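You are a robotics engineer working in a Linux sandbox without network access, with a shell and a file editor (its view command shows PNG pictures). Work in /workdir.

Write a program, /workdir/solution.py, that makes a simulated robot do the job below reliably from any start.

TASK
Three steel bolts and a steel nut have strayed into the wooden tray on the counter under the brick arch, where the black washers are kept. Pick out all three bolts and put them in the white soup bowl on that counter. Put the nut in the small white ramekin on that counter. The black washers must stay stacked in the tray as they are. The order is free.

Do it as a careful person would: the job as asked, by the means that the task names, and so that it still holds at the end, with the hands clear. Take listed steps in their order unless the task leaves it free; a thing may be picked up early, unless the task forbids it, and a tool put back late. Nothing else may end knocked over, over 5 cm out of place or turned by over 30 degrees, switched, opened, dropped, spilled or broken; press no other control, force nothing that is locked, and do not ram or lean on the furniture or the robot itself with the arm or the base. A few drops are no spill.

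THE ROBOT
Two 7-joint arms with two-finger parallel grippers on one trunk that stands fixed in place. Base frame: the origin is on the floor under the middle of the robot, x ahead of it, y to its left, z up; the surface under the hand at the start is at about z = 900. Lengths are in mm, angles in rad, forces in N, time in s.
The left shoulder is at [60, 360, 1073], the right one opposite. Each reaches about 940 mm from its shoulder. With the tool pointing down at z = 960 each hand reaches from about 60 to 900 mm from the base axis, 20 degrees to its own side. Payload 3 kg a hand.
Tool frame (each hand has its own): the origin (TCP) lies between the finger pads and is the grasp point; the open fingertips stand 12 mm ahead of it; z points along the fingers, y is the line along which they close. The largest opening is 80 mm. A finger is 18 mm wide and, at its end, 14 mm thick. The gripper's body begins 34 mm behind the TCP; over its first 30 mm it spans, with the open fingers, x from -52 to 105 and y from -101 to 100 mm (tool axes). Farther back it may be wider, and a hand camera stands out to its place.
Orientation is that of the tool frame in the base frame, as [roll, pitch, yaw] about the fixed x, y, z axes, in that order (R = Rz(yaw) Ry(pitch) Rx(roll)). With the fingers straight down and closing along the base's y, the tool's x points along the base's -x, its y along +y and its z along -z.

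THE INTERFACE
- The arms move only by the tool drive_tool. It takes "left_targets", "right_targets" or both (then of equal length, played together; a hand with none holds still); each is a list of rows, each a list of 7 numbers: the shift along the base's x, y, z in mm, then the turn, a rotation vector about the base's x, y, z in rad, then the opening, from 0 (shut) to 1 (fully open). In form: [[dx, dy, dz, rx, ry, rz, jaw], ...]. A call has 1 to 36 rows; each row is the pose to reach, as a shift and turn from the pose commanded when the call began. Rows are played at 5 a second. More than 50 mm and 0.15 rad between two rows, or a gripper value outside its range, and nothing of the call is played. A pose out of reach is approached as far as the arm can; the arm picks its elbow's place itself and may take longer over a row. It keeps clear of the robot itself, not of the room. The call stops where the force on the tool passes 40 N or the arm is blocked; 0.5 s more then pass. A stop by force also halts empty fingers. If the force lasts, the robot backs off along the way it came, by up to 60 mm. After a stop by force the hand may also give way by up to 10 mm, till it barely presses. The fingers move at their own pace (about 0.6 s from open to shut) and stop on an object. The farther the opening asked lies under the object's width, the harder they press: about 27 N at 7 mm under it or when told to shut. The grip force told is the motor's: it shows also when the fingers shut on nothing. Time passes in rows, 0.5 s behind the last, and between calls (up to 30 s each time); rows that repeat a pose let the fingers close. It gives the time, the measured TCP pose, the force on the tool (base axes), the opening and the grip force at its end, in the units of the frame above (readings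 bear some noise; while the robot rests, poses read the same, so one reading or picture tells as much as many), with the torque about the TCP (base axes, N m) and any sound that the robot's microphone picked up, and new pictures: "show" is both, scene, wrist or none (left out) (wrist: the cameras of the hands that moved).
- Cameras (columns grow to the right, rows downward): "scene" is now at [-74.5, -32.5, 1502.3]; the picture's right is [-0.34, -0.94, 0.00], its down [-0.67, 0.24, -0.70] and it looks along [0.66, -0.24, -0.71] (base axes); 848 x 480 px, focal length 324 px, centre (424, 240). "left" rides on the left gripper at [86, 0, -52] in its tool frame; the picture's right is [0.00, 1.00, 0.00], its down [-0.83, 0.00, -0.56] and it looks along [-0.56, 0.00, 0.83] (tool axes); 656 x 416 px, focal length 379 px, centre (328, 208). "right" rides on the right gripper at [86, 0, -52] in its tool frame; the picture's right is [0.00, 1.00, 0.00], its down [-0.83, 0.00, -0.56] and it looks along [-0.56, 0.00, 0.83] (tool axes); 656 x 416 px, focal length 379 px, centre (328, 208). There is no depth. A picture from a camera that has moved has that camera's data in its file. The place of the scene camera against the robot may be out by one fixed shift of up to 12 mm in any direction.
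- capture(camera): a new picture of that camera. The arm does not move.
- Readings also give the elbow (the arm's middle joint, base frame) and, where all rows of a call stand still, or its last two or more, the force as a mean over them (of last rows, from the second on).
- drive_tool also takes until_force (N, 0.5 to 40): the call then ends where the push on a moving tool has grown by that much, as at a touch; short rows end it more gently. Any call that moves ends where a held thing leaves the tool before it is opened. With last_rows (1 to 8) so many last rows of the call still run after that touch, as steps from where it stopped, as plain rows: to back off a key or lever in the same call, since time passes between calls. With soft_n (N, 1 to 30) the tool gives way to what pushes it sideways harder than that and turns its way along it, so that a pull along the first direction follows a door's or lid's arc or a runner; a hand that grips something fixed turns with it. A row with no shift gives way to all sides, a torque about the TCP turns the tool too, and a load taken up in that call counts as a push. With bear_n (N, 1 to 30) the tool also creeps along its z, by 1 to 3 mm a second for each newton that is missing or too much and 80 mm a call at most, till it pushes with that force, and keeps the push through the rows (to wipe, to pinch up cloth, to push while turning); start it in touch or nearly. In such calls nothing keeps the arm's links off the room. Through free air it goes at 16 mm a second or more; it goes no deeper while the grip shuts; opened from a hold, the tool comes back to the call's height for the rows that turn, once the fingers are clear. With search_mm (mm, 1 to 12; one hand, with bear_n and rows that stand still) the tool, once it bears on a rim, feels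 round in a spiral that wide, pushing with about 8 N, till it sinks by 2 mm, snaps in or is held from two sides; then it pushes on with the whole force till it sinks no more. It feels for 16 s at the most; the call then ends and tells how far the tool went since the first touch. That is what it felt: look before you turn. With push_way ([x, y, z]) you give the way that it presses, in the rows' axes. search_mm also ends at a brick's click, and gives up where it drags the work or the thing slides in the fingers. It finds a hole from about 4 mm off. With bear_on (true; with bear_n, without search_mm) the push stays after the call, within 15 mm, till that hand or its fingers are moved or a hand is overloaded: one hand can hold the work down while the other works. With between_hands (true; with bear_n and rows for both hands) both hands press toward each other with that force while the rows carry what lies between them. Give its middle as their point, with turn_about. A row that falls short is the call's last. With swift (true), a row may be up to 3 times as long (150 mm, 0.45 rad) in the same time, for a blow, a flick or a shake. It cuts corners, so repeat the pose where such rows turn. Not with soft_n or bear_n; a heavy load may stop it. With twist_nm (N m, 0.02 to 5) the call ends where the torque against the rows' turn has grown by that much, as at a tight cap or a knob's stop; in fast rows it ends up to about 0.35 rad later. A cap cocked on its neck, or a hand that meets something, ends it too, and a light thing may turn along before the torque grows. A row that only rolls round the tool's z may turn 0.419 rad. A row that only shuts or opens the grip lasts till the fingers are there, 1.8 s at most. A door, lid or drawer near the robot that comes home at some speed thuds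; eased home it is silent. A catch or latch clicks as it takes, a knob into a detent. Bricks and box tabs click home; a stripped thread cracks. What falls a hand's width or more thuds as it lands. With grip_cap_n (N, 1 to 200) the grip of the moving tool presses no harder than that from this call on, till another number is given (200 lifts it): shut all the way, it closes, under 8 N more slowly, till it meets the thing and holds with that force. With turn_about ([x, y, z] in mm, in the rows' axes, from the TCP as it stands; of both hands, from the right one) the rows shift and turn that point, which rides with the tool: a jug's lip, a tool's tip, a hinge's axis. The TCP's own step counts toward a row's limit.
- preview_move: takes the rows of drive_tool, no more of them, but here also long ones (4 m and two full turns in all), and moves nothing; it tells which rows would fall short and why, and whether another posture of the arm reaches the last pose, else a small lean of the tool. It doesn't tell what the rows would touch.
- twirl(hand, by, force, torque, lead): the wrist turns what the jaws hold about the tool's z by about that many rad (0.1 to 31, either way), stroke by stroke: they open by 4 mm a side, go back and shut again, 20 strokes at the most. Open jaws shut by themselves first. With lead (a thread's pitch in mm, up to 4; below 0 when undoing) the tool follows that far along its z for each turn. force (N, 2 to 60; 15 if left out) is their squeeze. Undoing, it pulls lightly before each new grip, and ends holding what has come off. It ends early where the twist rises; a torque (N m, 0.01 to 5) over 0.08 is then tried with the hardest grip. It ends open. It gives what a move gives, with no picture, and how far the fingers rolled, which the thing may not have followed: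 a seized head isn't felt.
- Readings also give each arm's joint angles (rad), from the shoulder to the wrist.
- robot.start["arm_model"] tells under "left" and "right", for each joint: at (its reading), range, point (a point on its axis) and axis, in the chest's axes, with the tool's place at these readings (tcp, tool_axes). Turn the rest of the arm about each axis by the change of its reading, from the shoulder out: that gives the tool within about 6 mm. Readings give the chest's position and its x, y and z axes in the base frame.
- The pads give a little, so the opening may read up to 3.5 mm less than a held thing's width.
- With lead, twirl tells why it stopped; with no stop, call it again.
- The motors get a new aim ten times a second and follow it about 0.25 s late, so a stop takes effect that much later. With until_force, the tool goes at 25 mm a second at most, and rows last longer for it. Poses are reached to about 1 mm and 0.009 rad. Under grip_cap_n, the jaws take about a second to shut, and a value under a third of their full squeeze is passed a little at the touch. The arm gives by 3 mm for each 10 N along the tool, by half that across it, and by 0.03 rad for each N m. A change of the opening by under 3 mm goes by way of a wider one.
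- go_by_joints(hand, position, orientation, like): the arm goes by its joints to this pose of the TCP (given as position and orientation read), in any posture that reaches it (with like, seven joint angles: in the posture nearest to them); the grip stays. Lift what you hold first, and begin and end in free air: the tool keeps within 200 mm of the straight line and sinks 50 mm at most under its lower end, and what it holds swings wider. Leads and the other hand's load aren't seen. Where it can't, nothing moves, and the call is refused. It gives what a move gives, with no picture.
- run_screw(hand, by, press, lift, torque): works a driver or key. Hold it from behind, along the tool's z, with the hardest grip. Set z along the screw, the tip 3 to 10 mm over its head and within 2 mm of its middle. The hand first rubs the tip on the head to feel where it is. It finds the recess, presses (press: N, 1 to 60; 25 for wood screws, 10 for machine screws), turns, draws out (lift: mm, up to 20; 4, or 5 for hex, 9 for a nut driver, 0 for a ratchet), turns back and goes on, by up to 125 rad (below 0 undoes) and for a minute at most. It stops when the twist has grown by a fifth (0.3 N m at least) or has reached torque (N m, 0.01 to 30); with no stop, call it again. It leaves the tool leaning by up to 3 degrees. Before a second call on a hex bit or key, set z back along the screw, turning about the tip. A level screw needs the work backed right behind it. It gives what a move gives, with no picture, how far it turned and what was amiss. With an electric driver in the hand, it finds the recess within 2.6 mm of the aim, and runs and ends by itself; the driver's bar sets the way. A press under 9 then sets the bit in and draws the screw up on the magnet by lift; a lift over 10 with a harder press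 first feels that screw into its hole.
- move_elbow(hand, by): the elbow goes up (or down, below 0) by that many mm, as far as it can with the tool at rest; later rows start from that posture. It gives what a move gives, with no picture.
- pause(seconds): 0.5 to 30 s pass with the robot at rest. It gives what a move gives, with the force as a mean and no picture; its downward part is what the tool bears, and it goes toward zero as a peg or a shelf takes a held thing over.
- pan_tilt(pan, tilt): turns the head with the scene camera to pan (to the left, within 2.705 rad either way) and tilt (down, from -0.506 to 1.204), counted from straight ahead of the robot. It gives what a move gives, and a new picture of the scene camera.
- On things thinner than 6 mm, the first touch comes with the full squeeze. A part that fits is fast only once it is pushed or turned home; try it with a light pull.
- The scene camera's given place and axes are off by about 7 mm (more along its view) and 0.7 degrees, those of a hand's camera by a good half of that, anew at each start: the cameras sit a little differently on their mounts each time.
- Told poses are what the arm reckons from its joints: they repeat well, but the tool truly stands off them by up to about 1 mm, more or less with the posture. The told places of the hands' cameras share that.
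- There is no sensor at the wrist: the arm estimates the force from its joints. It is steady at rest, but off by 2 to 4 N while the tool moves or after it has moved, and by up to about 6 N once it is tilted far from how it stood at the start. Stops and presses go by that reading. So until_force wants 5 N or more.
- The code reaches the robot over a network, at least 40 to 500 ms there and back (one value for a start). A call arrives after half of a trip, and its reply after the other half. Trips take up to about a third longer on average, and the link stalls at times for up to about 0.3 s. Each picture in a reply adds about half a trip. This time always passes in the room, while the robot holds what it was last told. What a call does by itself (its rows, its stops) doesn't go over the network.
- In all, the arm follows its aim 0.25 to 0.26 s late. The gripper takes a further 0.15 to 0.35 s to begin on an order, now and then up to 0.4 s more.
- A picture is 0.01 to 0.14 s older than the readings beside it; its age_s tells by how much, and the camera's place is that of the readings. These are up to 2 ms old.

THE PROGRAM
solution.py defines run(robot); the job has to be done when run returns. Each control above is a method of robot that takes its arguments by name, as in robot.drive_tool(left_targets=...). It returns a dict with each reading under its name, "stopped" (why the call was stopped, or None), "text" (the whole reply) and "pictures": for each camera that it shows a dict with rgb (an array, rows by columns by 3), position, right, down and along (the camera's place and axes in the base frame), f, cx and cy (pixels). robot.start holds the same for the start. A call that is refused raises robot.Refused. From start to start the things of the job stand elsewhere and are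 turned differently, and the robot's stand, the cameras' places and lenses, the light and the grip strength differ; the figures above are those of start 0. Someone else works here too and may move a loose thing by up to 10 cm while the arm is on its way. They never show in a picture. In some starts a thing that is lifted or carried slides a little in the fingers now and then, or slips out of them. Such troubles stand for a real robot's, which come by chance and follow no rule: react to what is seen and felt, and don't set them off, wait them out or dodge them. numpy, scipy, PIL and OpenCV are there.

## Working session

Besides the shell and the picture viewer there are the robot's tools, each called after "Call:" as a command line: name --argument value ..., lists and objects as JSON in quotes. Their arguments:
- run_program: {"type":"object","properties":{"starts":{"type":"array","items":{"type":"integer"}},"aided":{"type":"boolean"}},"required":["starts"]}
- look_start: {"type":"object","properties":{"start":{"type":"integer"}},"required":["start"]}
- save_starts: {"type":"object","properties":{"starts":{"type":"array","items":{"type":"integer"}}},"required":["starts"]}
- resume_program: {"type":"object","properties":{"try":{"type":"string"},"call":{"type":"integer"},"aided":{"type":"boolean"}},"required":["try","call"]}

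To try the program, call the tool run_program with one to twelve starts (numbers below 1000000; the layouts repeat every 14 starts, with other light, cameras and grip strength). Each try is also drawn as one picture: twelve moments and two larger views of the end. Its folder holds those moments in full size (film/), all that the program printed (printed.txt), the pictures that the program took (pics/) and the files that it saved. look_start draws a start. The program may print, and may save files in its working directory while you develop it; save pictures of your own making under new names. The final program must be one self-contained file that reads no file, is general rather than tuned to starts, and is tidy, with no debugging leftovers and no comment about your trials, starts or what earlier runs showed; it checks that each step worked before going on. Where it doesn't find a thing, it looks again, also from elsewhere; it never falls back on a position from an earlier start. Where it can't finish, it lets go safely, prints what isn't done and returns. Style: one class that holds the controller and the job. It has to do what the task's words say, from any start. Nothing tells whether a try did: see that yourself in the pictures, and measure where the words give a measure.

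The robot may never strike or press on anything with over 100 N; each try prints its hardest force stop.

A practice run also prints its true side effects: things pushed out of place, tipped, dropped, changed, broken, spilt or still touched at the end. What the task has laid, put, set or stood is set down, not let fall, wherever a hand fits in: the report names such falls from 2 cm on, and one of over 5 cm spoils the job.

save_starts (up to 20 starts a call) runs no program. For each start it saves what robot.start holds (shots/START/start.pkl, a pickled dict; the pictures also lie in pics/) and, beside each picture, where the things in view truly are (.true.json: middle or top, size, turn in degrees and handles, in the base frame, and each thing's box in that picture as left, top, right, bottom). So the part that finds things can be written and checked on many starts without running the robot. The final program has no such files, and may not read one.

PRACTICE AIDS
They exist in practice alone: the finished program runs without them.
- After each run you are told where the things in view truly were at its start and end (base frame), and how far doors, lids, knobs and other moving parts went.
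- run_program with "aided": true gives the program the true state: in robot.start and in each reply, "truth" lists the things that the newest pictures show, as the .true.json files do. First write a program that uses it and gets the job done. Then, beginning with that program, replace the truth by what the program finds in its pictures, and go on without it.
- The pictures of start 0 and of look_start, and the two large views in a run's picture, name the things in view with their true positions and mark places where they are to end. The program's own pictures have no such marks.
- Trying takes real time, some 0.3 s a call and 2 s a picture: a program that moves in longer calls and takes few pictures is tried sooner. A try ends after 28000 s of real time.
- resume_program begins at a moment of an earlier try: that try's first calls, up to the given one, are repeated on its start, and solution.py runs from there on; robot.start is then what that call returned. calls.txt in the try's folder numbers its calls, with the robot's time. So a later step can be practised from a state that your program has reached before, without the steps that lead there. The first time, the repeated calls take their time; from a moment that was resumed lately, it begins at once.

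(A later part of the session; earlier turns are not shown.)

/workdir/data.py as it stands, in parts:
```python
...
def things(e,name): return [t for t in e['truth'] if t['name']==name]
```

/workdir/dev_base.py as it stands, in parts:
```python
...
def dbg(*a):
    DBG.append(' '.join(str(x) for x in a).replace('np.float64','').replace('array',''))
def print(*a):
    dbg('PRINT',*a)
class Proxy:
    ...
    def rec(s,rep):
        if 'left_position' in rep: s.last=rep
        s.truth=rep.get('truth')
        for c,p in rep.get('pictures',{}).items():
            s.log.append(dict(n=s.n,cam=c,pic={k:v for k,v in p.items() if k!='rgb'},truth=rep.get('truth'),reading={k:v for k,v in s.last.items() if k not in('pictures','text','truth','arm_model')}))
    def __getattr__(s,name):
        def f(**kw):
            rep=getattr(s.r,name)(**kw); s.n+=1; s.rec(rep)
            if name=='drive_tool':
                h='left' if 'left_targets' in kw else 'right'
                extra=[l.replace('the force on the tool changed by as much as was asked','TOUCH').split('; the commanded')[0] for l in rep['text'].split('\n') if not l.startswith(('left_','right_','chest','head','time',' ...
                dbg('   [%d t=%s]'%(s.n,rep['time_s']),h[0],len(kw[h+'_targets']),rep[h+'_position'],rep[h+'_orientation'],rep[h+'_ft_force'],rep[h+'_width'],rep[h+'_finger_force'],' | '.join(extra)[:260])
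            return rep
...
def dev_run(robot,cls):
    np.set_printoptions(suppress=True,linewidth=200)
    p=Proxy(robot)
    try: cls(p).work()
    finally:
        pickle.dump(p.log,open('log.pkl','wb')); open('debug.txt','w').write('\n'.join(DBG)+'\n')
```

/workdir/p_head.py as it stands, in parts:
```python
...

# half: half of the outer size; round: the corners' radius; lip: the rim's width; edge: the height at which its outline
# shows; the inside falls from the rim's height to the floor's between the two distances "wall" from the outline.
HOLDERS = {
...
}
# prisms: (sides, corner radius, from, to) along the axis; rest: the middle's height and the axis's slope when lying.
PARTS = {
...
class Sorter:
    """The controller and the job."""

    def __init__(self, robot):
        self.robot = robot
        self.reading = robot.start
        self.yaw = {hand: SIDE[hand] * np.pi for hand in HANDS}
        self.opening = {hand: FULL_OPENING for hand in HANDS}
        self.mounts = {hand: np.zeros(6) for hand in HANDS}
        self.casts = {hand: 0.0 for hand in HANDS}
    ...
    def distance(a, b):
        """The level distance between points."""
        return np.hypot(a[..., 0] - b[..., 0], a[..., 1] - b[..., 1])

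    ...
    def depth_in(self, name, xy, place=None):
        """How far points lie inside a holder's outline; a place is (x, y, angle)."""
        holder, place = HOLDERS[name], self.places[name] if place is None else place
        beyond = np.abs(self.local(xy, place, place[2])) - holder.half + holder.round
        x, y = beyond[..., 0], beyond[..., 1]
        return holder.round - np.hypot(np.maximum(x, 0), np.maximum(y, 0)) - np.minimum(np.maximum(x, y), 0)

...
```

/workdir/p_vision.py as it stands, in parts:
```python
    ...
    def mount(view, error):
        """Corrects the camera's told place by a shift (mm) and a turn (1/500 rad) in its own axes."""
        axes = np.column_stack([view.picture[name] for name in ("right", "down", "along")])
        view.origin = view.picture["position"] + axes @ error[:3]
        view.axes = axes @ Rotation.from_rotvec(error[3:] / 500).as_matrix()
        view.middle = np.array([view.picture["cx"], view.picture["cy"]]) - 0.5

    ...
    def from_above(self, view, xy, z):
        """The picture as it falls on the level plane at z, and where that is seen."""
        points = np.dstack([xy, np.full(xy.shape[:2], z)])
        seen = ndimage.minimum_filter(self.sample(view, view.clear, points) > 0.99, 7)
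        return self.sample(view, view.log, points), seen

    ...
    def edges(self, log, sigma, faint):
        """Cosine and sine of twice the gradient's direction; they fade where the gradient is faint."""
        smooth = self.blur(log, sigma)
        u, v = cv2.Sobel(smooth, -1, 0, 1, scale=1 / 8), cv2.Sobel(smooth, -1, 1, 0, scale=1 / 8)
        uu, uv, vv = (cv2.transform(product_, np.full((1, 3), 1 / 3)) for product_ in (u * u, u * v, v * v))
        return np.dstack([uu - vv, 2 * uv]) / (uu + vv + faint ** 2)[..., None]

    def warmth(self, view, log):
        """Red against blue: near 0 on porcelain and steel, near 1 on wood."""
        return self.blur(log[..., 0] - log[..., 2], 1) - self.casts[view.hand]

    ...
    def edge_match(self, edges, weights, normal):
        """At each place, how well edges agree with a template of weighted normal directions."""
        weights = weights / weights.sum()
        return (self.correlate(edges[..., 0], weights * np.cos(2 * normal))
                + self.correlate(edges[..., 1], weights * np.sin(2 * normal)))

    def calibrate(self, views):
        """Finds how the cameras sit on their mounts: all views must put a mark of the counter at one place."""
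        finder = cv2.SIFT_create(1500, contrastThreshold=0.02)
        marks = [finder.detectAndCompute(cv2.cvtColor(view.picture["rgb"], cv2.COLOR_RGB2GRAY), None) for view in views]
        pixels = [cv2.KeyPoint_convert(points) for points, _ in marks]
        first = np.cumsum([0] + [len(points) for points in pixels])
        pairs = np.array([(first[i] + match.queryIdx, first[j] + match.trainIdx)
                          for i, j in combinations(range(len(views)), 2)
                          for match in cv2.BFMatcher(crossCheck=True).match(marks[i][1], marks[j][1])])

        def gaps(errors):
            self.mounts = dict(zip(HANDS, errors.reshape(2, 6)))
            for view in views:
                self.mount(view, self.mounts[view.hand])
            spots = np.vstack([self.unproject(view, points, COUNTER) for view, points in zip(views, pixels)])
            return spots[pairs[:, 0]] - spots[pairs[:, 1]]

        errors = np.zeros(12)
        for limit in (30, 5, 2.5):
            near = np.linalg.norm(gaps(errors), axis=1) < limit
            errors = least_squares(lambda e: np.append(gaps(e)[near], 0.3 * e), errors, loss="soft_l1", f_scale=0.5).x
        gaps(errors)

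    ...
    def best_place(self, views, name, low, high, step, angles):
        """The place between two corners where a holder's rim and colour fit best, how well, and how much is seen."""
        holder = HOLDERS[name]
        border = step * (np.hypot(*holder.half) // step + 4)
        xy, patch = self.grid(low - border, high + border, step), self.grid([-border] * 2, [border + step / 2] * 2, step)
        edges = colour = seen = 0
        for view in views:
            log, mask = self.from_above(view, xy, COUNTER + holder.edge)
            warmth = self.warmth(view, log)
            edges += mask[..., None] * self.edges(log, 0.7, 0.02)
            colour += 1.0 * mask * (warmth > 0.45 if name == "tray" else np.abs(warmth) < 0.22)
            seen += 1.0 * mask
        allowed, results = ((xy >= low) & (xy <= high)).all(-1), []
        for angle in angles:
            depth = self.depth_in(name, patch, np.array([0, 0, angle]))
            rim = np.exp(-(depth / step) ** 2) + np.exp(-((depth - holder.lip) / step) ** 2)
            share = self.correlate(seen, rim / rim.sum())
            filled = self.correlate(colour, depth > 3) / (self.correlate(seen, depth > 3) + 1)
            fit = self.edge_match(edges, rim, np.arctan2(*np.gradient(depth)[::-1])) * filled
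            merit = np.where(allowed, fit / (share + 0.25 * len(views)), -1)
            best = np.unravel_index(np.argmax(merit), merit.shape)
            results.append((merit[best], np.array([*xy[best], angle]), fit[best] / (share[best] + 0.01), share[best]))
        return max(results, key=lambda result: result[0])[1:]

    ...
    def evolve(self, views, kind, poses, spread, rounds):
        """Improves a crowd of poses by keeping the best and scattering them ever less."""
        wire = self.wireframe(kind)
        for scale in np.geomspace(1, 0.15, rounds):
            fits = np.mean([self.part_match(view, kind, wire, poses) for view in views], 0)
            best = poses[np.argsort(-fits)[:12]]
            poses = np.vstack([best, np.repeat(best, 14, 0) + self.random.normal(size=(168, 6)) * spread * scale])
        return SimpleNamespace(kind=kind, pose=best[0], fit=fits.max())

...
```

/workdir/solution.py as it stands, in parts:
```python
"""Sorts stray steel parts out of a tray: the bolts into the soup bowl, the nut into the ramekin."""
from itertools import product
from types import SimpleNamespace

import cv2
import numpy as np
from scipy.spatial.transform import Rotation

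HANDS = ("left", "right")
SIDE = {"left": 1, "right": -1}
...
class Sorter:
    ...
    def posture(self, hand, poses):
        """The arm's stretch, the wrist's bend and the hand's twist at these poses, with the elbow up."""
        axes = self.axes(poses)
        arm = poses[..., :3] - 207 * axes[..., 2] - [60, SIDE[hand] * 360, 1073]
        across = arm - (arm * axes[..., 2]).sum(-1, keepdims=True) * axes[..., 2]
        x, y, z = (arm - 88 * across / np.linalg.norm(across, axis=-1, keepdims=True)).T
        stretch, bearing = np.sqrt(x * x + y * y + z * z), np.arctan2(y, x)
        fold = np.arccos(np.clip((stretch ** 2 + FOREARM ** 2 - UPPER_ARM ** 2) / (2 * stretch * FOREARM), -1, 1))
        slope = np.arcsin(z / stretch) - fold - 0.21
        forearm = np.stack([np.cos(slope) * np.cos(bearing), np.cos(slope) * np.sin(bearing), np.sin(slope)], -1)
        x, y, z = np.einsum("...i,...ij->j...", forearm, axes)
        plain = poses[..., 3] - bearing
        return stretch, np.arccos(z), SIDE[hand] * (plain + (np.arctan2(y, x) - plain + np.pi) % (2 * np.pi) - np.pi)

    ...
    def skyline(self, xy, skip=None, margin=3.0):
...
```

View /workdir/dbg/m.png

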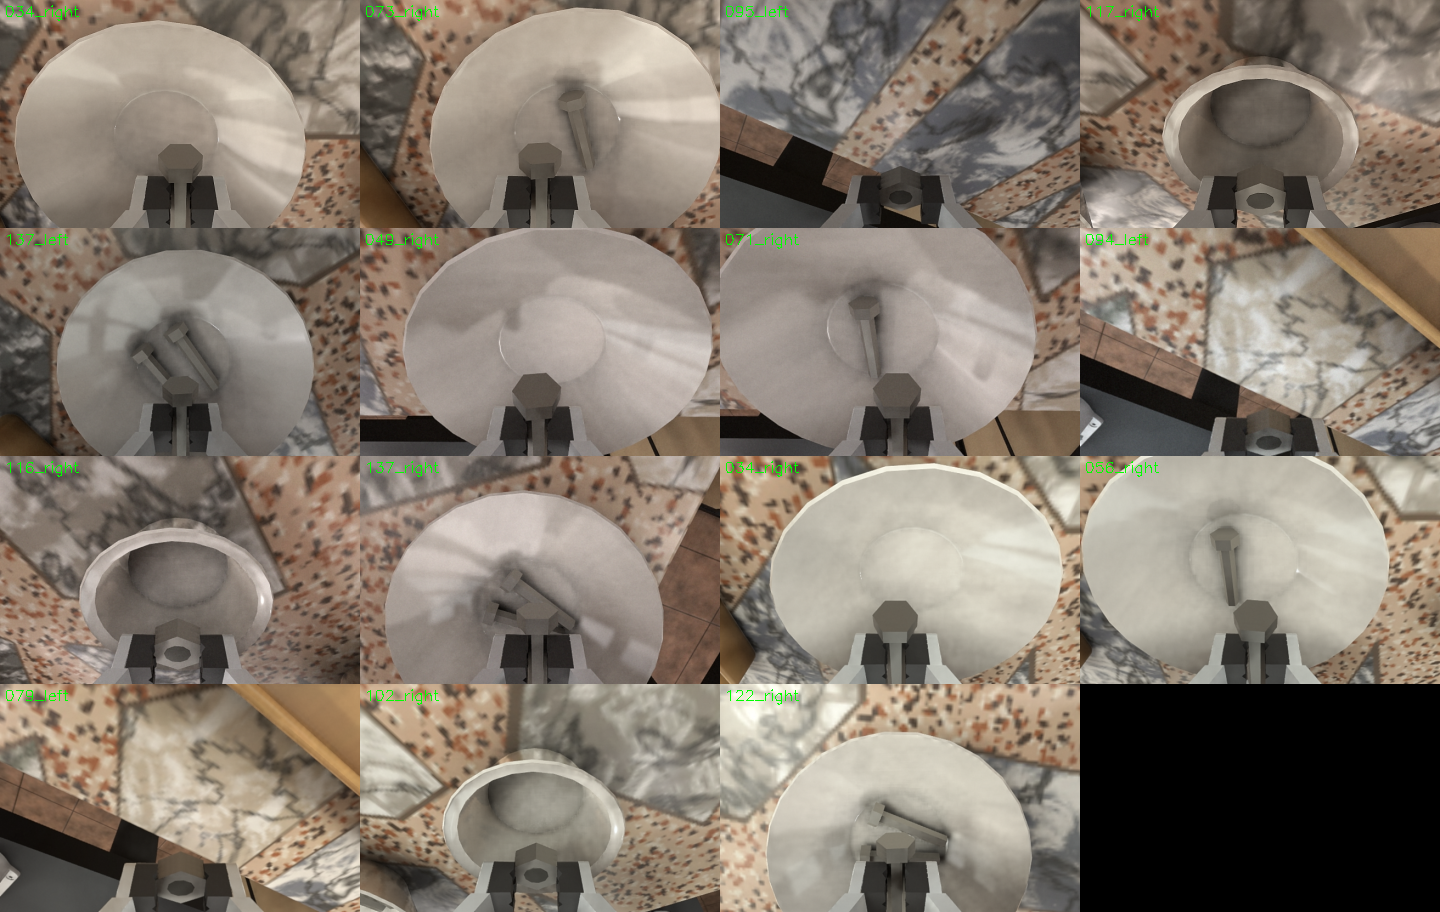

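```bash
cd /workdir && cat > sol.py <<'E'
"""Sorts stray steel parts out of a tray: the bolts into the soup bowl, the nut into the ramekin.

The hand cameras are first calibrated on the counter's pattern and map the counter. Tray, vessels and parts are found
by fitting their outlines to the pictures. Grips and releases are planned against a height map of these things. A
part that no single arm can take all the way is set down on free counter, where the other hand takes it over.

Lengths are in mm, in the base frame. A hand's pose is (x, y, z, yaw, pitch, roll): yaw is the way to the camera's
side of the hand, and pitch leans the fingers that way. A part's pose is (x, y, z, yaw, slope, spin) of its axis.
"""
from itertools import combinations, product
from types import SimpleNamespace

import cv2
import numpy as np
from scipy import ndimage
from scipy.optimize import least_squares
from scipy.spatial.transform import Rotation

HANDS = ("left", "right")
SIDE = {"left": 1, "right": -1}
OTHER = {"left": "right", "right": "left"}
SHOULDERS = {hand: np.array([60.0, 360.0 * SIDE[hand], 1073.0]) for hand in HANDS}
UPPER_ARM, FOREARM = 326.6, 392.8
WRIST_BEHIND, WRIST_ASIDE = 207.0, 88.0
CAMERA, SIGHT = np.array([86.0, 0.0, -52.0]), np.array([-0.5, 0.0, 0.866])
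FINGERTIP = 12.0
FULL_OPENING = 80.0
UP = np.array([0, 0, 1.0, 0, 0, 0])

COUNTER = 900.0
CARRY_LEVEL = COUNTER + 76
TRAVEL_LEVEL = COUNTER + 105
AREA = np.array([[380.0, -800.0], [1100.0, 620.0]])

# half: half of the outer size; round: the corners' radius; lip: the rim's width; edge: the height at which its outline
# shows; the inside falls from the rim's height to the floor's between the two distances "wall" from the outline.
HOLDERS = {
    "tray": SimpleNamespace(half=(95, 130), round=10, lip=5.5, edge=34, rim=35, floor=6, wall=(7, 8)),
    "bowl": SimpleNamespace(half=(80, 80), round=80, lip=0.5, edge=45, rim=48, floor=5, wall=(5, 43)),
    "ramekin": SimpleNamespace(half=(50, 50), round=50, lip=7.5, edge=47, rim=50, floor=4, wall=(7, 18)),
}
# prisms: (sides, corner radius, from, to, weights of the edges at "from", at "to" and lengthwise) along the axis;
# face: points on the face that is up; rest: the middle's height and the axis's slope when the part lies flat.
PARTS = {
    "bolt": SimpleNamespace(
        count=3, goal="bowl", rest=(6.3, 0.07),
        prisms=((6, 5.0, -30, 23, (3, 0, 1)), (6, 9.2, 23, 30, (3, 3, 1))),
        face=np.array([(x, 0, 3) for x in np.linspace(-27, 27, 10)])),
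    "nut": SimpleNamespace(
        count=1, goal="ramekin", rest=(5.0, np.pi / 2),
        prisms=((6, 12.1, -5, 5, (1, 1, 1)), (12, 5.6, -5, 5, (0, 0.4, 0))),
        face=np.array([(5, 8.3 * np.cos(a), 8.3 * np.sin(a)) for a in np.arange(8) * np.pi / 4])),
}
WASHERS = SimpleNamespace(radius=11.0, middle=COUNTER + 15, top=COUNTER + 24)

# The hand and its pose for each overview, with z above the counter; the second round is for what the first misses.
SURVEYS = (
    (("left", 600, 250, 170, 2.9, 0.15), ("left", 680, 330, 300, 1.57, 0.15), ("left", 600, 250, 170, 0, 0.3),
     ("right", 620, -300, 170, -2.9, 0.15), ("right", 680, -470, 300, -1.57, 0.15), ("right", 620, -300, 170, 0, 0.3),
     ("right", 650, -80, 360, 0, 0.6), ("right", 650, -450, 360, -0.15, 0.6),
     ("left", 620, -20, 330, -0.3, 0.55), ("left", 650, 200, 360, 0, 0.6)),
    (("left", 700, 400, 330, 0.2, 0.7), ("right", 730, -100, 330, 0.1, 0.75), ("right", 730, -300, 330, 0, 0.75),
     ("right", 600, -520, 330, -0.4, 0.6), ("left", 730, 100, 330, -0.1, 0.75)),
)
MAX_ATTEMPTS = 10


class Sorter:
    """The controller and the job."""

    def __init__(self, robot):
        self.robot = robot
        self.reading = robot.start
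        self.hand = HANDS[0]
        self.yaw = {hand: SIDE[hand] * np.pi for hand in HANDS}
        self.opening = {hand: FULL_OPENING for hand in HANDS}
        self.mounts = {hand: np.zeros(6) for hand in HANDS}
        self.casts = {hand: 0.0 for hand in HANDS}
        self.wires = {kind: self.wireframe(kind) for kind in PARTS}
        self.random = np.random.default_rng(0)
        self.cells = self.grid(*AREA, 1.0)
        self.bare = self.room = self.inland = self.skyline = self.washers = self.held = None
        self.places = {}
        self.shifted = set()
        self.parts = []

    # -------------------------------------------------------------- geometry

    @staticmethod
    def frame(poses):
        return Rotation.from_euler("ZYX", np.asarray(poses, float)[..., 3:] * [1, -1, 1]).as_matrix()

    def tool_axes(self, poses):
        return self.frame(poses) * [1, -1, -1]

    @staticmethod
    def heading(angle):
        return np.stack([np.cos(angle), np.sin(angle)], -1)

    @staticmethod
    def distance(a, b):
        """The level distance between points."""
        return np.hypot(a[..., 0] - b[..., 0], a[..., 1] - b[..., 1])

    @staticmethod
    def at_height(pose, z):
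        return np.array([*pose[:2], z, *pose[3:]])

    @staticmethod
    def grid(low, high, step):
        axes = [np.arange(a, b, step, dtype=np.float32) for a, b in zip(low, high)]
        return np.stack(np.meshgrid(*axes, indexing="ij"), -1)

    @staticmethod
    def cell(xy):
        """The index of points into the maps of the counter."""
        index = np.clip(xy[..., :2] - AREA[0] + 0.5, 0, AREA[1] - AREA[0] - 1).astype(int)
        return index[..., 0], index[..., 1]

    def local(self, xy, centre, angle):
        return (xy[..., :2] - centre[:2]) @ self.heading(angle + np.array([0, np.pi / 2])).T

    def placed(self, points, poses):
        return poses[..., None, :3] + points @ self.frame(poses).swapaxes(-1, -2)

    def depth_in(self, name, xy, place=None):
        """How far points lie inside a holder's outline; a place is (x, y, angle)."""
        holder, place = HOLDERS[name], self.places[name] if place is None else place
        beyond = np.abs(self.local(xy, place, place[2])) - holder.half + holder.round
        x, y = beyond[..., 0], beyond[..., 1]
        return holder.round - np.hypot(np.maximum(x, 0), np.maximum(y, 0)) - np.minimum(np.maximum(x, y), 0)

    def support(self, xy):
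        """The height of counter, tray and vessels."""
        height = 0
        for name, holder in HOLDERS.items():
            depth = self.depth_in(name, xy)
            height = np.maximum(height, np.interp(depth, holder.wall, [holder.rim, holder.floor]) * (depth > 0))
        return COUNTER + height

    def floor(self, xy):
        return np.minimum(self.support(xy), COUNTER + HOLDERS["tray"].floor)

    # --------------------------------------------------------------- cameras

    def capture(self, hand):
        return self.make_view(hand, self.robot.capture(camera=hand)["pictures"][hand])

    def make_view(self, hand, picture):
        """A hand camera's picture with its geometry, its edges, its greys and a mask of what the fingers leave clear."""
        view = SimpleNamespace(hand=hand, picture=picture, log=np.log(picture["rgb"].astype(np.float32) + 8))
        self.mount(view, self.mounts[hand])
        view.clear = np.ones(view.log.shape[:2], np.float32)
        pose, gap = self.pose(hand), self.reading[hand + "_width"] / 2
        profile = ((-1, 13), (15, 13), (15, -5), (28, -22), (28, -34), (-1, -34))
        blocks = [[(x, side * (gap + y), z) for x in (-10, 10) for y, z in profile] for side in (-1, 1)]
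        if self.holding(hand):
            blocks.append(list(product((-40, 40 if gap < 9 else 16), (-gap - 6, gap + 6), (-4, 20))))
        for block in blocks:
            corners = self.project(view, pose[:3] + np.array(block) @ self.tool_axes(pose).T)
            cv2.fillConvexPoly(view.clear, cv2.convexHull(corners.astype(np.int32)), 0)
        view.edges = self.edges(view.log - self.blur(view.log, 3), 1.0, 0.008)
        view.tone = self.blur(view.log.mean(-1), 0.8)
        view.grey = np.clip((0.6 - self.warmth(view, view.log)) / 0.3, 0, 1) * view.clear
        return view

    @staticmethod
    def mount(view, error):
        """Corrects the camera's told place by a shift (mm) and a turn (1/500 rad) in its own axes."""
        axes = np.column_stack([view.picture[name] for name in ("right", "down", "along")])
        view.origin = view.picture["position"] + axes @ error[:3]
        view.axes = axes @ Rotation.from_rotvec(error[3:] / 500).as_matrix()
        view.middle = np.array([view.picture["cx"], view.picture["cy"]]) - 0.5

    @staticmethod
    def project(view, points):
        ahead = (points - view.origin) @ view.axes
        return (view.middle + view.picture["f"] * ahead[..., :2] / np.maximum(ahead[..., 2:], 1)).astype(np.float32)

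    @staticmethod
    def unproject(view, pixels, z):
        rays = (pixels - view.middle) / view.picture["f"] @ view.axes[:, :2].T + view.axes[:, 2]
        return view.origin[:2] + rays[..., :2] * (z - view.origin[2]) / np.minimum(rays[..., 2:], -0.05)

    def sample(self, view, image, points):
        return cv2.remap(image, self.project(view, points), None, cv2.INTER_LINEAR)

    def from_above(self, view, xy, z):
        """The picture as it falls on the level plane at z, and where that is seen."""
        points = np.dstack([xy, np.full(xy.shape[:2], z)])
        seen = ndimage.minimum_filter(self.sample(view, view.clear, points) > 0.99, 7)
        return self.sample(view, view.log, points), seen

    @staticmethod
    def blur(image, sigma):
        return cv2.GaussianBlur(image.astype(np.float32), (0, 0), sigma)

    def edges(self, log, sigma, faint):
        """Cosine and sine of twice the gradient's direction; they fade where the gradient is faint."""
        smooth = self.blur(log, sigma)
        u, v = cv2.Sobel(smooth, -1, 0, 1, scale=1 / 8), cv2.Sobel(smooth, -1, 1, 0, scale=1 / 8)
        uu, uv, vv = (cv2.transform(square, np.full((1, 3), 1 / 3)) for square in (u * u, u * v, v * v))
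        return np.dstack([uu - vv, 2 * uv]) / (uu + vv + faint ** 2)[..., None]

    def warmth(self, view, log):
        """Red against blue: near 0 on porcelain and steel, near 1 on wood."""
        return self.blur(log[..., 0] - log[..., 2], 1) - self.casts[view.hand]

    @staticmethod
    def correlate(image, kernel):
        return cv2.filter2D(image.astype(np.float32), -1, kernel.astype(np.float32), borderType=cv2.BORDER_CONSTANT)

    def edge_match(self, edges, weights, normal):
        """At each place, how well edges agree with a template of weighted normal directions."""
        weights = weights / weights.sum()
        return (self.correlate(edges[..., 0], weights * np.cos(2 * normal))
                + self.correlate(edges[..., 1], weights * np.sin(2 * normal)))

    def calibrate(self, views):
        """Finds how the cameras sit on their mounts: all views must put a mark of the counter at one place."""
        finder = cv2.SIFT_create(1500, contrastThreshold=0.02)
        marks = [finder.detectAndCompute(cv2.cvtColor(view.picture["rgb"], cv2.COLOR_RGB2GRAY), None) for view in views]
        pixels = [cv2.KeyPoint_convert(points) for points, _ in marks]
        first = np.cumsum([0] + [len(points) for points in pixels])
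        pairs = np.array([(first[i] + match.queryIdx, first[j] + match.trainIdx)
                          for i, j in combinations(range(len(views)), 2)
                          for match in cv2.BFMatcher(crossCheck=True).match(marks[i][1], marks[j][1])])

        def gaps(errors):
            self.mounts = dict(zip(HANDS, errors.reshape(2, 6)))
            for view in views:
                self.mount(view, self.mounts[view.hand])
            spots = np.vstack([self.unproject(view, points, COUNTER) for view, points in zip(views, pixels)])
            return spots[pairs[:, 0]] - spots[pairs[:, 1]]

        errors = np.zeros(12)
        for limit in (30, 5, 2.5):
            near = np.linalg.norm(gaps(errors), axis=1) < limit
            errors = least_squares(lambda e: np.append(gaps(e)[near], 0.3 * e), errors, loss="soft_l1", f_scale=0.5).x
        gaps(errors)

    def map_counter(self, views):
        """The counter is bare where views from different places show the same pattern on it."""
        logs, seens = zip(*(self.from_above(view, self.cells, COUNTER) for view in views))
        patterns = [(self.blur(log[..., 1], 1.2) - self.blur(log[..., 1], 3)) * seen for log, seen in zip(logs, seens)]
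        strengths = [np.sqrt(self.blur(pattern ** 2, 4) + 1e-4) for pattern in patterns]
        agreed = np.zeros((len(views), *self.cells.shape[:2]), bool)
        for i, j in combinations(range(len(views)), 2):
            if self.distance(views[i].origin, views[j].origin) > 120:
                alike = self.blur(patterns[i] * patterns[j], 4) > 0.6 * strengths[i] * strengths[j]
                agreed[[i, j]] |= ndimage.grey_opening(alike, 17)
        self.bare = agreed.any(0)
        for hand in HANDS:
            warmths = [self.warmth(view, log)[mask] for view, log, mask in zip(views, logs, agreed) if view.hand == hand]
            self.casts[hand] += np.percentile(np.concatenate(warmths), 20)

    def map_room(self):
        """Maps how far each spot is from anything on the counter (room), and from the counter's border (inland)."""
        covered = self.support(self.cells) > COUNTER
        self.room = ndimage.distance_transform_edt(self.bare & ~covered)
        worktop = self.bare | ndimage.maximum_filter(covered, 61)
        self.inland = ndimage.distance_transform_edt(ndimage.grey_closing(worktop, 101))

    # ------------------------------------------------------ tray and vessels

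    def best_place(self, views, name, low, high, step, angles):
        """The place between two corners where a holder's rim and colour fit best, how well, and how much is seen."""
        holder = HOLDERS[name]
        border = step * (np.hypot(*holder.half) // step + 4)
        xy, patch = self.grid(low - border, high + border, step), self.grid([-border] * 2, [border + step / 2] * 2, step)
        edges = colour = seen = 0
        for view in views:
            log, mask = self.from_above(view, xy, COUNTER + holder.edge)
            warmth = self.warmth(view, log)
            edges += mask[..., None] * self.edges(log, 0.7, 0.02)
            colour += 1.0 * mask * (warmth > 0.45 if name == "tray" else np.abs(warmth) < 0.22)
            seen += 1.0 * mask
        allowed, results = ((xy >= low) & (xy <= high)).all(-1), []
        for angle in angles:
            depth = self.depth_in(name, patch, np.array([0, 0, angle]))
            rim = np.exp(-(depth / step) ** 2) + np.exp(-((depth - holder.lip) / step) ** 2)
            share = self.correlate(seen, rim / rim.sum())
            filled = self.correlate(colour, depth > 3) / (self.correlate(seen, depth > 3) + 1)
            fit = self.edge_match(edges, rim, np.arctan2(*np.gradient(depth)[::-1])) * filled
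            merit = np.where(allowed, fit / (share + 0.25 * len(views)), -1)
            best = np.unravel_index(np.argmax(merit), merit.shape)
            results.append((merit[best], np.array([*xy[best], angle]), fit[best] / (share[best] + 0.01), share[best]))
        return max(results, key=lambda result: result[0])[1:]

    def refine_place(self, views, name, place):
        angles = place[2] + (np.linspace(-0.06, 0.06, 7) if name == "tray" else np.zeros(1))
        return self.best_place(views, name, place[:2] - 9, place[:2] + 9, 1.5 if name == "tray" else 1.0, angles)

    def locate(self, views, name, area):
        """Searches an area for a holder; gives its place, or None."""
        step, angles = (4.0, np.arange(-1.6, 1.6, 0.08)) if name == "tray" else (2.0, [0.0])
        place, fit, seen = self.refine_place(views, name, self.best_place(views, name, *area, step, angles)[0])
        return place if fit > 0.3 and seen > 1.2 else None

    def follow_holders(self, view):
        """Corrects the places of the holders in view, and notes those that are no longer there."""
        for name in HOLDERS:
            if self.depth_in(name, view.origin) > 0.9 * (COUNTER - view.origin[2]):
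                place, fit, seen = self.refine_place([view], name, self.places[name])
                if seen > 0.6 and fit > 0.4:
                    self.places[name] = place
                elif seen > 0.2 and fit < 0.25:
                    self.shifted.add(name)

    def find_washers(self, view):
        """The stack is the darkest spot in the tray; gives its place and the size of its dark patch."""
        xy = self.grid(self.places["tray"][:2] - 160, self.places["tray"][:2] + 160, 1.0)
        log, seen = self.from_above(view, xy, WASHERS.middle)
        inside = ndimage.minimum_filter(seen, 21) & (self.depth_in("tray", xy) > 20)
        place = xy[inside][np.argmin(self.blur(log[..., 0], 6)[inside])]
        red = log[inside & (self.distance(xy, place) < 45), 0]
        return SimpleNamespace(place=place, area=np.sum(red < 0.65 * np.percentile(red, 2) + 0.35 * np.median(red)))

    # ----------------------------------------------------------------- parts

    @staticmethod
    def wireframe(kind):
        """Short pieces of a part's edges: their middles, runs and weights, and the normals of the faces at them."""
        pieces, axis = [], np.array([1.0, 0, 0])
        for sides, radius, start, end, weights in PARTS[kind].prisms:
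            turn = np.arange(2 * sides + 2) * np.pi / sides
            spokes = np.column_stack([0 * turn, np.cos(turn), np.sin(turn)])
            for k in range(0, 2 * sides, 2):
                a, face, b, next_face = radius * spokes[k], spokes[k + 1], radius * spokes[k + 2], spokes[k + 3]
                lines = ((a + start * axis, b + start * axis, -axis), (a + end * axis, b + end * axis, axis),
                         (b + start * axis, b + end * axis, next_face))
                for (p, q, other), weight in zip(lines, weights):
                    count = int(np.ceil(np.linalg.norm(q - p) / 5.5)) if weight else 0
                    pieces += [(p + (q - p) * (i + 0.5) / count, (q - p) / count, weight, (face, other)) for i in range(count)]
        middles, runs, weights, normals = map(np.array, zip(*pieces))
        return SimpleNamespace(middles=middles, runs=runs, weights=weights, normals=normals)

    def part_match(self, view, kind, poses):
        """How well a part's visible edges and its plain grey face agree with the picture, for each pose."""
        wire, frames = self.wires[kind], self.frame(poses)
        camera = np.einsum("ni,nij->nj", view.origin - poses[:, :3], frames)
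        facing = np.inner(camera, wire.normals) > (wire.middles[:, None] * wire.normals).sum(-1)
        on_top = facing & (np.inner(frames[:, 2], wire.normals) > 0.8)
        pixels = self.project(view, self.placed(wire.middles, poses))
        du, dv = np.moveaxis(self.project(view, self.placed(wire.middles + wire.runs, poses)) - pixels, -1, 0)
        length = np.hypot(du, dv) + 1e-6
        edges = cv2.remap(view.edges, pixels, None, cv2.INTER_LINEAR)
        clear = cv2.remap(view.clear, pixels, None, cv2.INTER_NEAREST)
        agreement = (edges[..., 0] * (du * du - dv * dv) - edges[..., 1] * 2 * du * dv) / length ** 2
        weights = (0.4 * facing.any(-1) + 0.6 * on_top.any(-1)) * wire.weights * length
        outline = (agreement * weights * clear).sum(1) / (weights * (0.6 * clear + 0.4)).sum(1)
        face = self.placed(PARTS[kind].face, poses)
        grey = self.sample(view, view.grey, face).sum(1) / (self.sample(view, view.clear, face).sum(1) + 0.01)
        mottle = np.sort(np.abs(np.diff(self.sample(view, view.tone, face))))[:, :-2].mean(1)
        return outline * (0.3 + 0.7 * grey) / (1 + (mottle / 0.2) ** 2)

    def evolve(self, views, kind, poses, spread, rounds):
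        """Improves a crowd of poses by keeping the best and scattering them ever less."""
        for scale in np.geomspace(1, 0.15, rounds):
            fits = np.mean([self.part_match(view, kind, poses) for view in views], 0)
            best = poses[np.argsort(-fits)[:12]]
            poses = np.vstack([best, np.repeat(best, 14, 0) + self.random.normal(size=(168, 6)) * spread * scale])
        return SimpleNamespace(kind=kind, pose=best[0], fit=fits.max())

    def fit_part(self, view, kind, guess):
        """The best sighting near a guessed pose, at the same height and slope."""
        poses = np.tile(guess, (600, 1))
        poses[1:, :2] += self.random.normal(0, 2.5, (599, 2))
        poses[1:, 3] += self.random.normal(0, 0.03 if kind == "bolt" else 0.2, 599)
        if kind == "bolt":
            poses[200:, :2] += self.random.normal(0, 5, (400, 1)) * self.heading(guess[3])
            poses[400:, 3] += np.pi
        return self.evolve([view], kind, poses, np.array([1.5, 1.5, 0, 0.04 if kind == "bolt" else 0.15, 0, 0]), 7)

    def template(self, kind, angle):
        """A part's outline from above as weights and normals, and the weights of its plain face."""
        along, across = np.moveaxis(self.local(self.grid((-32, -32), (33, 33), 1.0), np.zeros(2), angle), -1, 0)
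        if kind == "bolt":
            normal, aside = np.pi / 2, np.where(np.abs(along) < 26, np.abs(across), 99)
            lines, face = np.exp(-(aside - 2.5) ** 2) + 0.5 * np.exp(-(aside - 5) ** 2 / 2), aside < 2
        else:
            normal = np.round(np.arctan2(across, along) / (np.pi / 3)) * np.pi / 3
            outside = along * np.cos(normal) + across * np.sin(normal) - 10.5
            lines, face = np.exp(-outside ** 2), np.abs(outside + 2.6) < 0.8
        return lines, normal + angle, face / face.sum()

    def part_guesses(self, view, kind, hints):
        """Rough poses of parts that lie flat; those near the hinted places are preferred."""
        level, span = COUNTER + 12, min(1.7 * (view.origin[2] - COUNTER), 280)
        xy = self.grid(view.origin[:2] - span, view.origin[:2] + span, 1.0)
        log, seen = self.from_above(view, xy, level)
        edges = self.edges(log - self.blur(log, 2.5), 0.6, 0.008) * seen[..., None]
        steel = self.sample(view, view.grey, np.dstack([xy, np.full(seen.shape, level)]))
        if kind == "bolt":
            angles = np.arange(40) * np.pi / 40
        else:
            angles, steel = np.arange(5) * np.pi / 15, steel - np.linalg.norm(edges, axis=-1)
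        maps = np.array([self.edge_match(edges, lines, normal) + 0.3 * self.correlate(steel, face)
                         for lines, normal, face in (self.template(kind, angle) for angle in angles)])
        merit = maps.max(0) * seen * (self.inland[self.cell(xy)] > 5) * (self.support(xy) < level + 10)
        peaks = (merit == ndimage.maximum_filter(merit, 11)) & (merit > 0.4)
        points, yaws = xy[peaks], angles[maps[:, peaks].argmax(0)]
        away = np.min([self.distance(points, hint) for hint in hints], 0)
        height, slope = PARTS[kind].rest
        z = self.floor(points) + height
        points += (points - view.origin[:2]) * ((z + 4.6 - level) / (level - view.origin[2]))[:, None]
        guesses = np.column_stack([points, z, yaws, np.full_like(z, slope), np.zeros_like(z)])
        return guesses[np.argsort(0.002 * np.minimum(away, 130) - merit[peaks])[:16]]

    def shown(self, view, part):
        """The share of a part that a picture shows from near enough, past fingers and walls."""
        face = self.placed(PARTS[part.kind].face, part.pose)
        rays = face + np.arange(10, 42, 2)[:, None, None] * (view.origin - face) / (view.origin - face)[:, 2:]
        visible = (self.support(rays) < rays[..., 2]).all(0) * self.sample(view, view.clear, face[None])
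        return visible.mean() * (np.linalg.norm(part.pose[:3] - view.origin) < 360)

    def credible(self, view, sighting, part):
        """Whether a sighting can be this part: it fits, lies where a part can, and is nothing known already."""
        face = self.placed(PARTS[part.kind].face, sighting.pose)
        others = [self.placed(PARTS[other.kind].face, other.pose) for other in self.lying() if other is not part]
        at_home = self.is_home(part) and self.is_home(sighting)
        return (sighting.fit > (0.33 if at_home else 0.5) and self.shown(view, sighting) > 0.65
                and (self.inland[self.cell(face)] > 3).all()
                and self.distance(sighting.pose, self.washers.place) > WASHERS.radius
                and all((self.distance(face[:, None], other).min(1) < 7).mean() < 0.5 for other in others))

    def follow_parts(self, view):
        """Corrects the poses of the parts in view, marks those that are gone as lost, and looks for the lost ones."""
        for part in self.lying():
            if self.shown(view, part) > 0.85:
                sighting = self.fit_part(view, part.kind, part.pose)
                part.lost = not self.credible(view, sighting, part)
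                part.pose = part.pose if part.lost else sighting.pose
        for kind in PARTS:
            hints = [part.pose for part in self.parts if part.lost and part.kind == kind]
            guesses = [*hints, *self.part_guesses(view, kind, hints)] if hints else []
            for sighting in sorted((self.fit_part(view, kind, guess) for guess in guesses), key=lambda seen: -seen.fit):
                lost = [part for part in self.parts if part.lost and part.kind == kind]
                part = min(lost, key=lambda part: self.distance(part.pose, sighting.pose), default=None)
                if part and self.credible(view, sighting, part):
                    part.pose, part.lost = sighting.pose, False

    def lying(self):
        return [part for part in self.parts if not part.lost and part is not self.held]

    def is_home(self, part):
        goal = PARTS[part.kind].goal
        return self.depth_in(goal, part.pose) > 12 and part.pose[2] < COUNTER + HOLDERS[goal].rim - 10

    # ---------------------------------------------------------------- motion

    def pose(self, hand):
        roll, pitch, yaw = self.reading[hand + "_orientation"]
        yaw += 2 * np.pi * np.round((self.yaw[hand] - yaw) / (2 * np.pi))
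        return np.array([*self.reading[hand + "_position"], yaw, -pitch, roll % (2 * np.pi) - np.pi])

    def holding(self, hand):
        return self.opening[hand] == 0 and self.reading[hand + "_width"] > 4

    def move(self, hand, *targets, step=40.0, **options):
        """Goes through the poses in straight lines, by at most step mm a row; tells whether it arrived."""
        path, last = [], self.pose(hand)
        for target in targets:
            change = target - last
            count = int(max(np.linalg.norm(change[:3]) / step, np.abs(change[3:]).sum() / 0.12)) + 1
            path += list(np.linspace(last, target, count + 1)[1:])
            last = target
        path.append(last)
        for leg in np.array_split(path, -(-len(path) // 24)):
            now = self.pose(hand)
            turns = Rotation.from_matrix(self.frame(leg) @ self.frame(now).T).as_rotvec()
            rows = np.column_stack([leg[:, :3] - now[:3], turns, np.full(len(leg), self.opening[hand] / FULL_OPENING)])
            try:
                self.reading = self.robot.drive_tool(**{hand + "_targets": rows.tolist()}, **options)
            except self.robot.Refused:
                return False
            self.yaw[hand] = (now[3] + leg[-1, 3]) / 2
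            if self.reading["stopped"]:
                return False
        return np.linalg.norm(self.pose(hand)[:3] - last[:3]) < 5

    def set_fingers(self, hand, opening):
        self.opening[hand] = float(min(opening, FULL_OPENING))
        rows = [[0, 0, 0, 0, 0, 0, self.opening[hand] / FULL_OPENING]] * 3
        self.reading = self.robot.drive_tool(**{hand + "_targets": rows})

    def rise(self, hand):
        now = self.pose(hand)
        return now[2] > CARRY_LEVEL - 3 or self.move(hand, self.at_height(now, CARRY_LEVEL), step=15)

    def travel(self, hand, target, opening=None):
        """Goes to a pose by a way above tray and vessels, and sets the fingers meanwhile."""
        if not self.rise(hand):
            return False
        if opening is not None:
            self.opening[hand] = float(opening)
        return self.move(hand, self.at_height(target, max(target[2], TRAVEL_LEVEL)), target)

    def descend(self, hand, pose, beyond):
        """Lowers the hand gently to a pose and some way beyond, or till it touches."""
        if self.move(hand, pose + 6 * UP, step=5, until_force=7):
            self.move(hand, pose - beyond * UP, step=2, until_force=6)

    def park(self, hand):
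        rest = np.array([520, SIDE[hand] * 540, COUNTER + 360, SIDE[hand] * 0.5, 0.2, 0])
        now = self.pose(hand)
        if np.linalg.norm(now[:3] - rest[:3]) > 20 and self.rise(hand):
            self.move(hand, self.at_height(now, max(now[2], COUNTER + 170)), rest)

    def use(self, hand):
        self.park(OTHER[hand])
        self.hand = hand

    # -------------------------------------------------------------- planning

    def reaches(self, hand, poses):
        """Whether the arm's stretch, the wrist's bend and the hand's twist allow these poses with the elbow up."""
        axes = self.tool_axes(poses)
        arm = poses[..., :3] - WRIST_BEHIND * axes[..., 2] - SHOULDERS[hand]
        across = arm - (arm * axes[..., 2]).sum(-1, keepdims=True) * axes[..., 2]
        x, y, z = (arm - WRIST_ASIDE * across / np.linalg.norm(across, axis=-1, keepdims=True)).T
        stretch, bearing = np.sqrt(x * x + y * y + z * z), np.arctan2(y, x)
        fold = np.arccos(np.clip((stretch ** 2 + FOREARM ** 2 - UPPER_ARM ** 2) / (2 * stretch * FOREARM), -1, 1))
        slope = np.arcsin(z / stretch) - fold - 0.21
        forearm = np.stack([np.cos(slope) * np.cos(bearing), np.cos(slope) * np.sin(bearing), np.sin(slope)], -1)
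        x, y, z = np.einsum("...i,...ij->j...", forearm, axes)
        plain = poses[..., 3] - bearing
        twist = SIDE[hand] * (plain + (np.arctan2(y, x) - plain + np.pi) % (2 * np.pi) - np.pi)
        return (stretch < UPPER_ARM + FOREARM - 8) & (z < np.cos(0.3)) & (twist > -0.3) & (twist < 3.9)

    def workable(self, hand, poses):
        return self.reaches(hand, poses) & self.reaches(hand, poses + 70 * UP)

    def map_heights(self, skip):
        """Maps the height of all known things but one part, each widened by a margin."""
        stack = self.distance(self.cells, self.washers.place) < WASHERS.radius + 4
        heights = np.where(stack, WASHERS.top + 4, self.support(self.cells))
        for part in self.lying():
            if part is not skip:
                points = self.placed(self.wires[part.kind].middles, part.pose)
                np.maximum.at(heights, self.cell(points), points[:, 2])
        self.skyline = cv2.dilate(heights, cv2.getStructuringElement(cv2.MORPH_ELLIPSE, (7, 7)))

    @staticmethod
    def hand_points(opening):
        """Points on the underside of fingers, body and camera, in the tool's axes."""
        profile = ((0, FINGERTIP), (7, FINGERTIP), (14, FINGERTIP), (16, -7), (19, -11), (22, -16), (26, -22))
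        fingers = [(x, side * (opening / 2 + y), z) for x, side in product((-9, 0, 9), (-1, 1)) for y, z in profile]
        body = [(x, y, z) for y in np.linspace(-101, 101, 27) for x, z in ((-27, -60), (-18, -34), (18, -34), (27, -60))]
        ends = [(x, y, -34) for x, y in product((-9, 0, 9), (-101, 101))]
        profile = ((-52, -80), (-52, -63), (-52, -46), (-42, -46), (-32, -46), (75, -56), (85, -50), (95, -43), (105, -37))
        fittings = [(x, y, z) for y in np.linspace(-21, 21, 5) for x, z in profile]
        return np.array(fingers + body + ends + fittings, float)

    def lowest(self, poses, points):
        """For each pose, the least height of the tool at which these points of it stay clear."""
        offsets = points @ self.tool_axes(poses).swapaxes(1, 2)
        return (self.skyline[self.cell(poses[:, None, :3] + offsets)] - offsets[..., 2]).max(1) + 2

    def pinches(self, part):
        """The ways to close the fingers on a part: (heading, width, places along its axis, cost)."""
        frame = self.frame(part.pose)
        if part.kind == "bolt":
            styles = [(0, 10, (4, -4, 10, -12, -20), 0), (0, 18, (24,), 20), (np.pi / 2, 60, (0,), 25)]
            styles += [(side * skew, 10 + 26 * skew, (0, -6), 28 * skew) for side in (-1, 1) for skew in (0.35, 0.7)]
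            return [(part.pose[3] + np.pi / 2 + skew, *rest) for skew, *rest in styles]
        faces = [(frame[:, 0], 10)] + [(frame[:, 1:] @ self.heading(k * np.pi / 6), 21) for k in (1, 3, 5)]
        return [(np.arctan2(y, x) + skew, width + 6 * abs(skew) + 10 * abs(z), (0,), 24 * abs(skew) + 30 * abs(z))
                for (x, y, z), width in faces if abs(z) < 0.7 for skew in (0, -0.25, 0.25, 0.5)]

    def plan_grips(self, hand, part):
        """The hand's grips on a part that stay clear of all else, the best first."""
        plans, axis = [], self.frame(part.pose)[:, 0]
        for (closing, width, slides, penalty), gap in product(self.pinches(part), (13, 8, 4)):
            opening = min(width + 2 * gap, FULL_OPENING)
            yaws = closing % np.pi + np.pi * np.arange(-2.5, 2)
            options = product(yaws, np.arange(-0.3, 0.75, 0.1), (0, -0.1, 0.1, -0.2, 0.2), slides, (0, -4, 4))
            yaw, pitch, roll, slide, aside = np.array(list(options)).T
            spots = part.pose[:3] + slide[:, None] * axis
            poses = np.column_stack([spots, yaw, pitch, roll])
            axes = self.tool_axes(poses)
            poses[:, :3] += aside[:, None] * axes[..., 0] - 7 * axes[..., 2]
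            lowest = self.lowest(poses, self.hand_points(opening))
            poses[:, 2] = np.maximum(lowest, spots[:, 2])
            bite = FINGERTIP - ((spots - poses[:, :3]) * axes[..., 2]).sum(1)
            cost = (penalty + 0.8 * (13 - gap) + 0.3 * np.abs(slide - slides[0]) + 0.5 * np.abs(aside) + 2 * np.abs(yaw)
                    + 30 * pitch ** 2 + 20 * np.maximum(-pitch, 0) + 40 * np.abs(roll) + 3 * np.maximum(5 - bite, 0))
            for failed in part.failed_grips:
                cost += 15 * np.exp(-(((poses - failed) / [8, 8, 20, 0.3, 0.3, 0.15]) ** 2).sum(1))
            grounded = lowest > np.maximum(spots[:, 2], poses[:, 2] - 1)
            plans += [SimpleNamespace(hand=hand, pose=poses[i], opening=opening, cost=cost[i], grounded=grounded[i])
                      for i in np.flatnonzero((bite > 0.5) & self.workable(hand, poses))]
        return sorted(plans, key=lambda plan: plan.cost)

    def in_hand(self, part, pose, width):
        """How a part sits in a hand that grips it at this pose."""
        axes = self.tool_axes(pose)
        points = (self.placed(self.wires[part.kind].middles, part.pose) - pose[:3]) @ axes
        return SimpleNamespace(part=part, width=width, points=points, middle=(part.pose[:3] - pose[:3]) @ axes,
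                               frame=axes.T @ self.frame(part.pose), yaw=pose[3])

    def plan_release(self, hand, load, spots, spot_costs):
        """The pose over one of the spots from which the load has the least way left to settle, or None."""
        options = product(range(len(spots)), SIDE[hand] * np.arange(-1.2, 3.7, 0.15), np.arange(-0.2, 0.85, 0.1))
        index, yaw, pitch = np.array(list(options)).T
        xy, rest = spots[index.astype(int)], self.floor(spots).min() + PARTS[load.part.kind].rest[0]
        poses = np.column_stack([xy, np.full_like(yaw, rest), yaw, pitch, np.zeros_like(yaw)])
        poses[:, :3] -= self.tool_axes(poses) @ load.middle
        cost = spot_costs[index.astype(int)] + 2 * np.abs(yaw - load.yaw) + 10 * pitch ** 2
        keep = self.workable(hand, poses)
        if not keep.any():
            return None
        poses, cost = poses[keep], cost[keep]
        pile = self.lowest(poses, load.points) - poses[:, 2]
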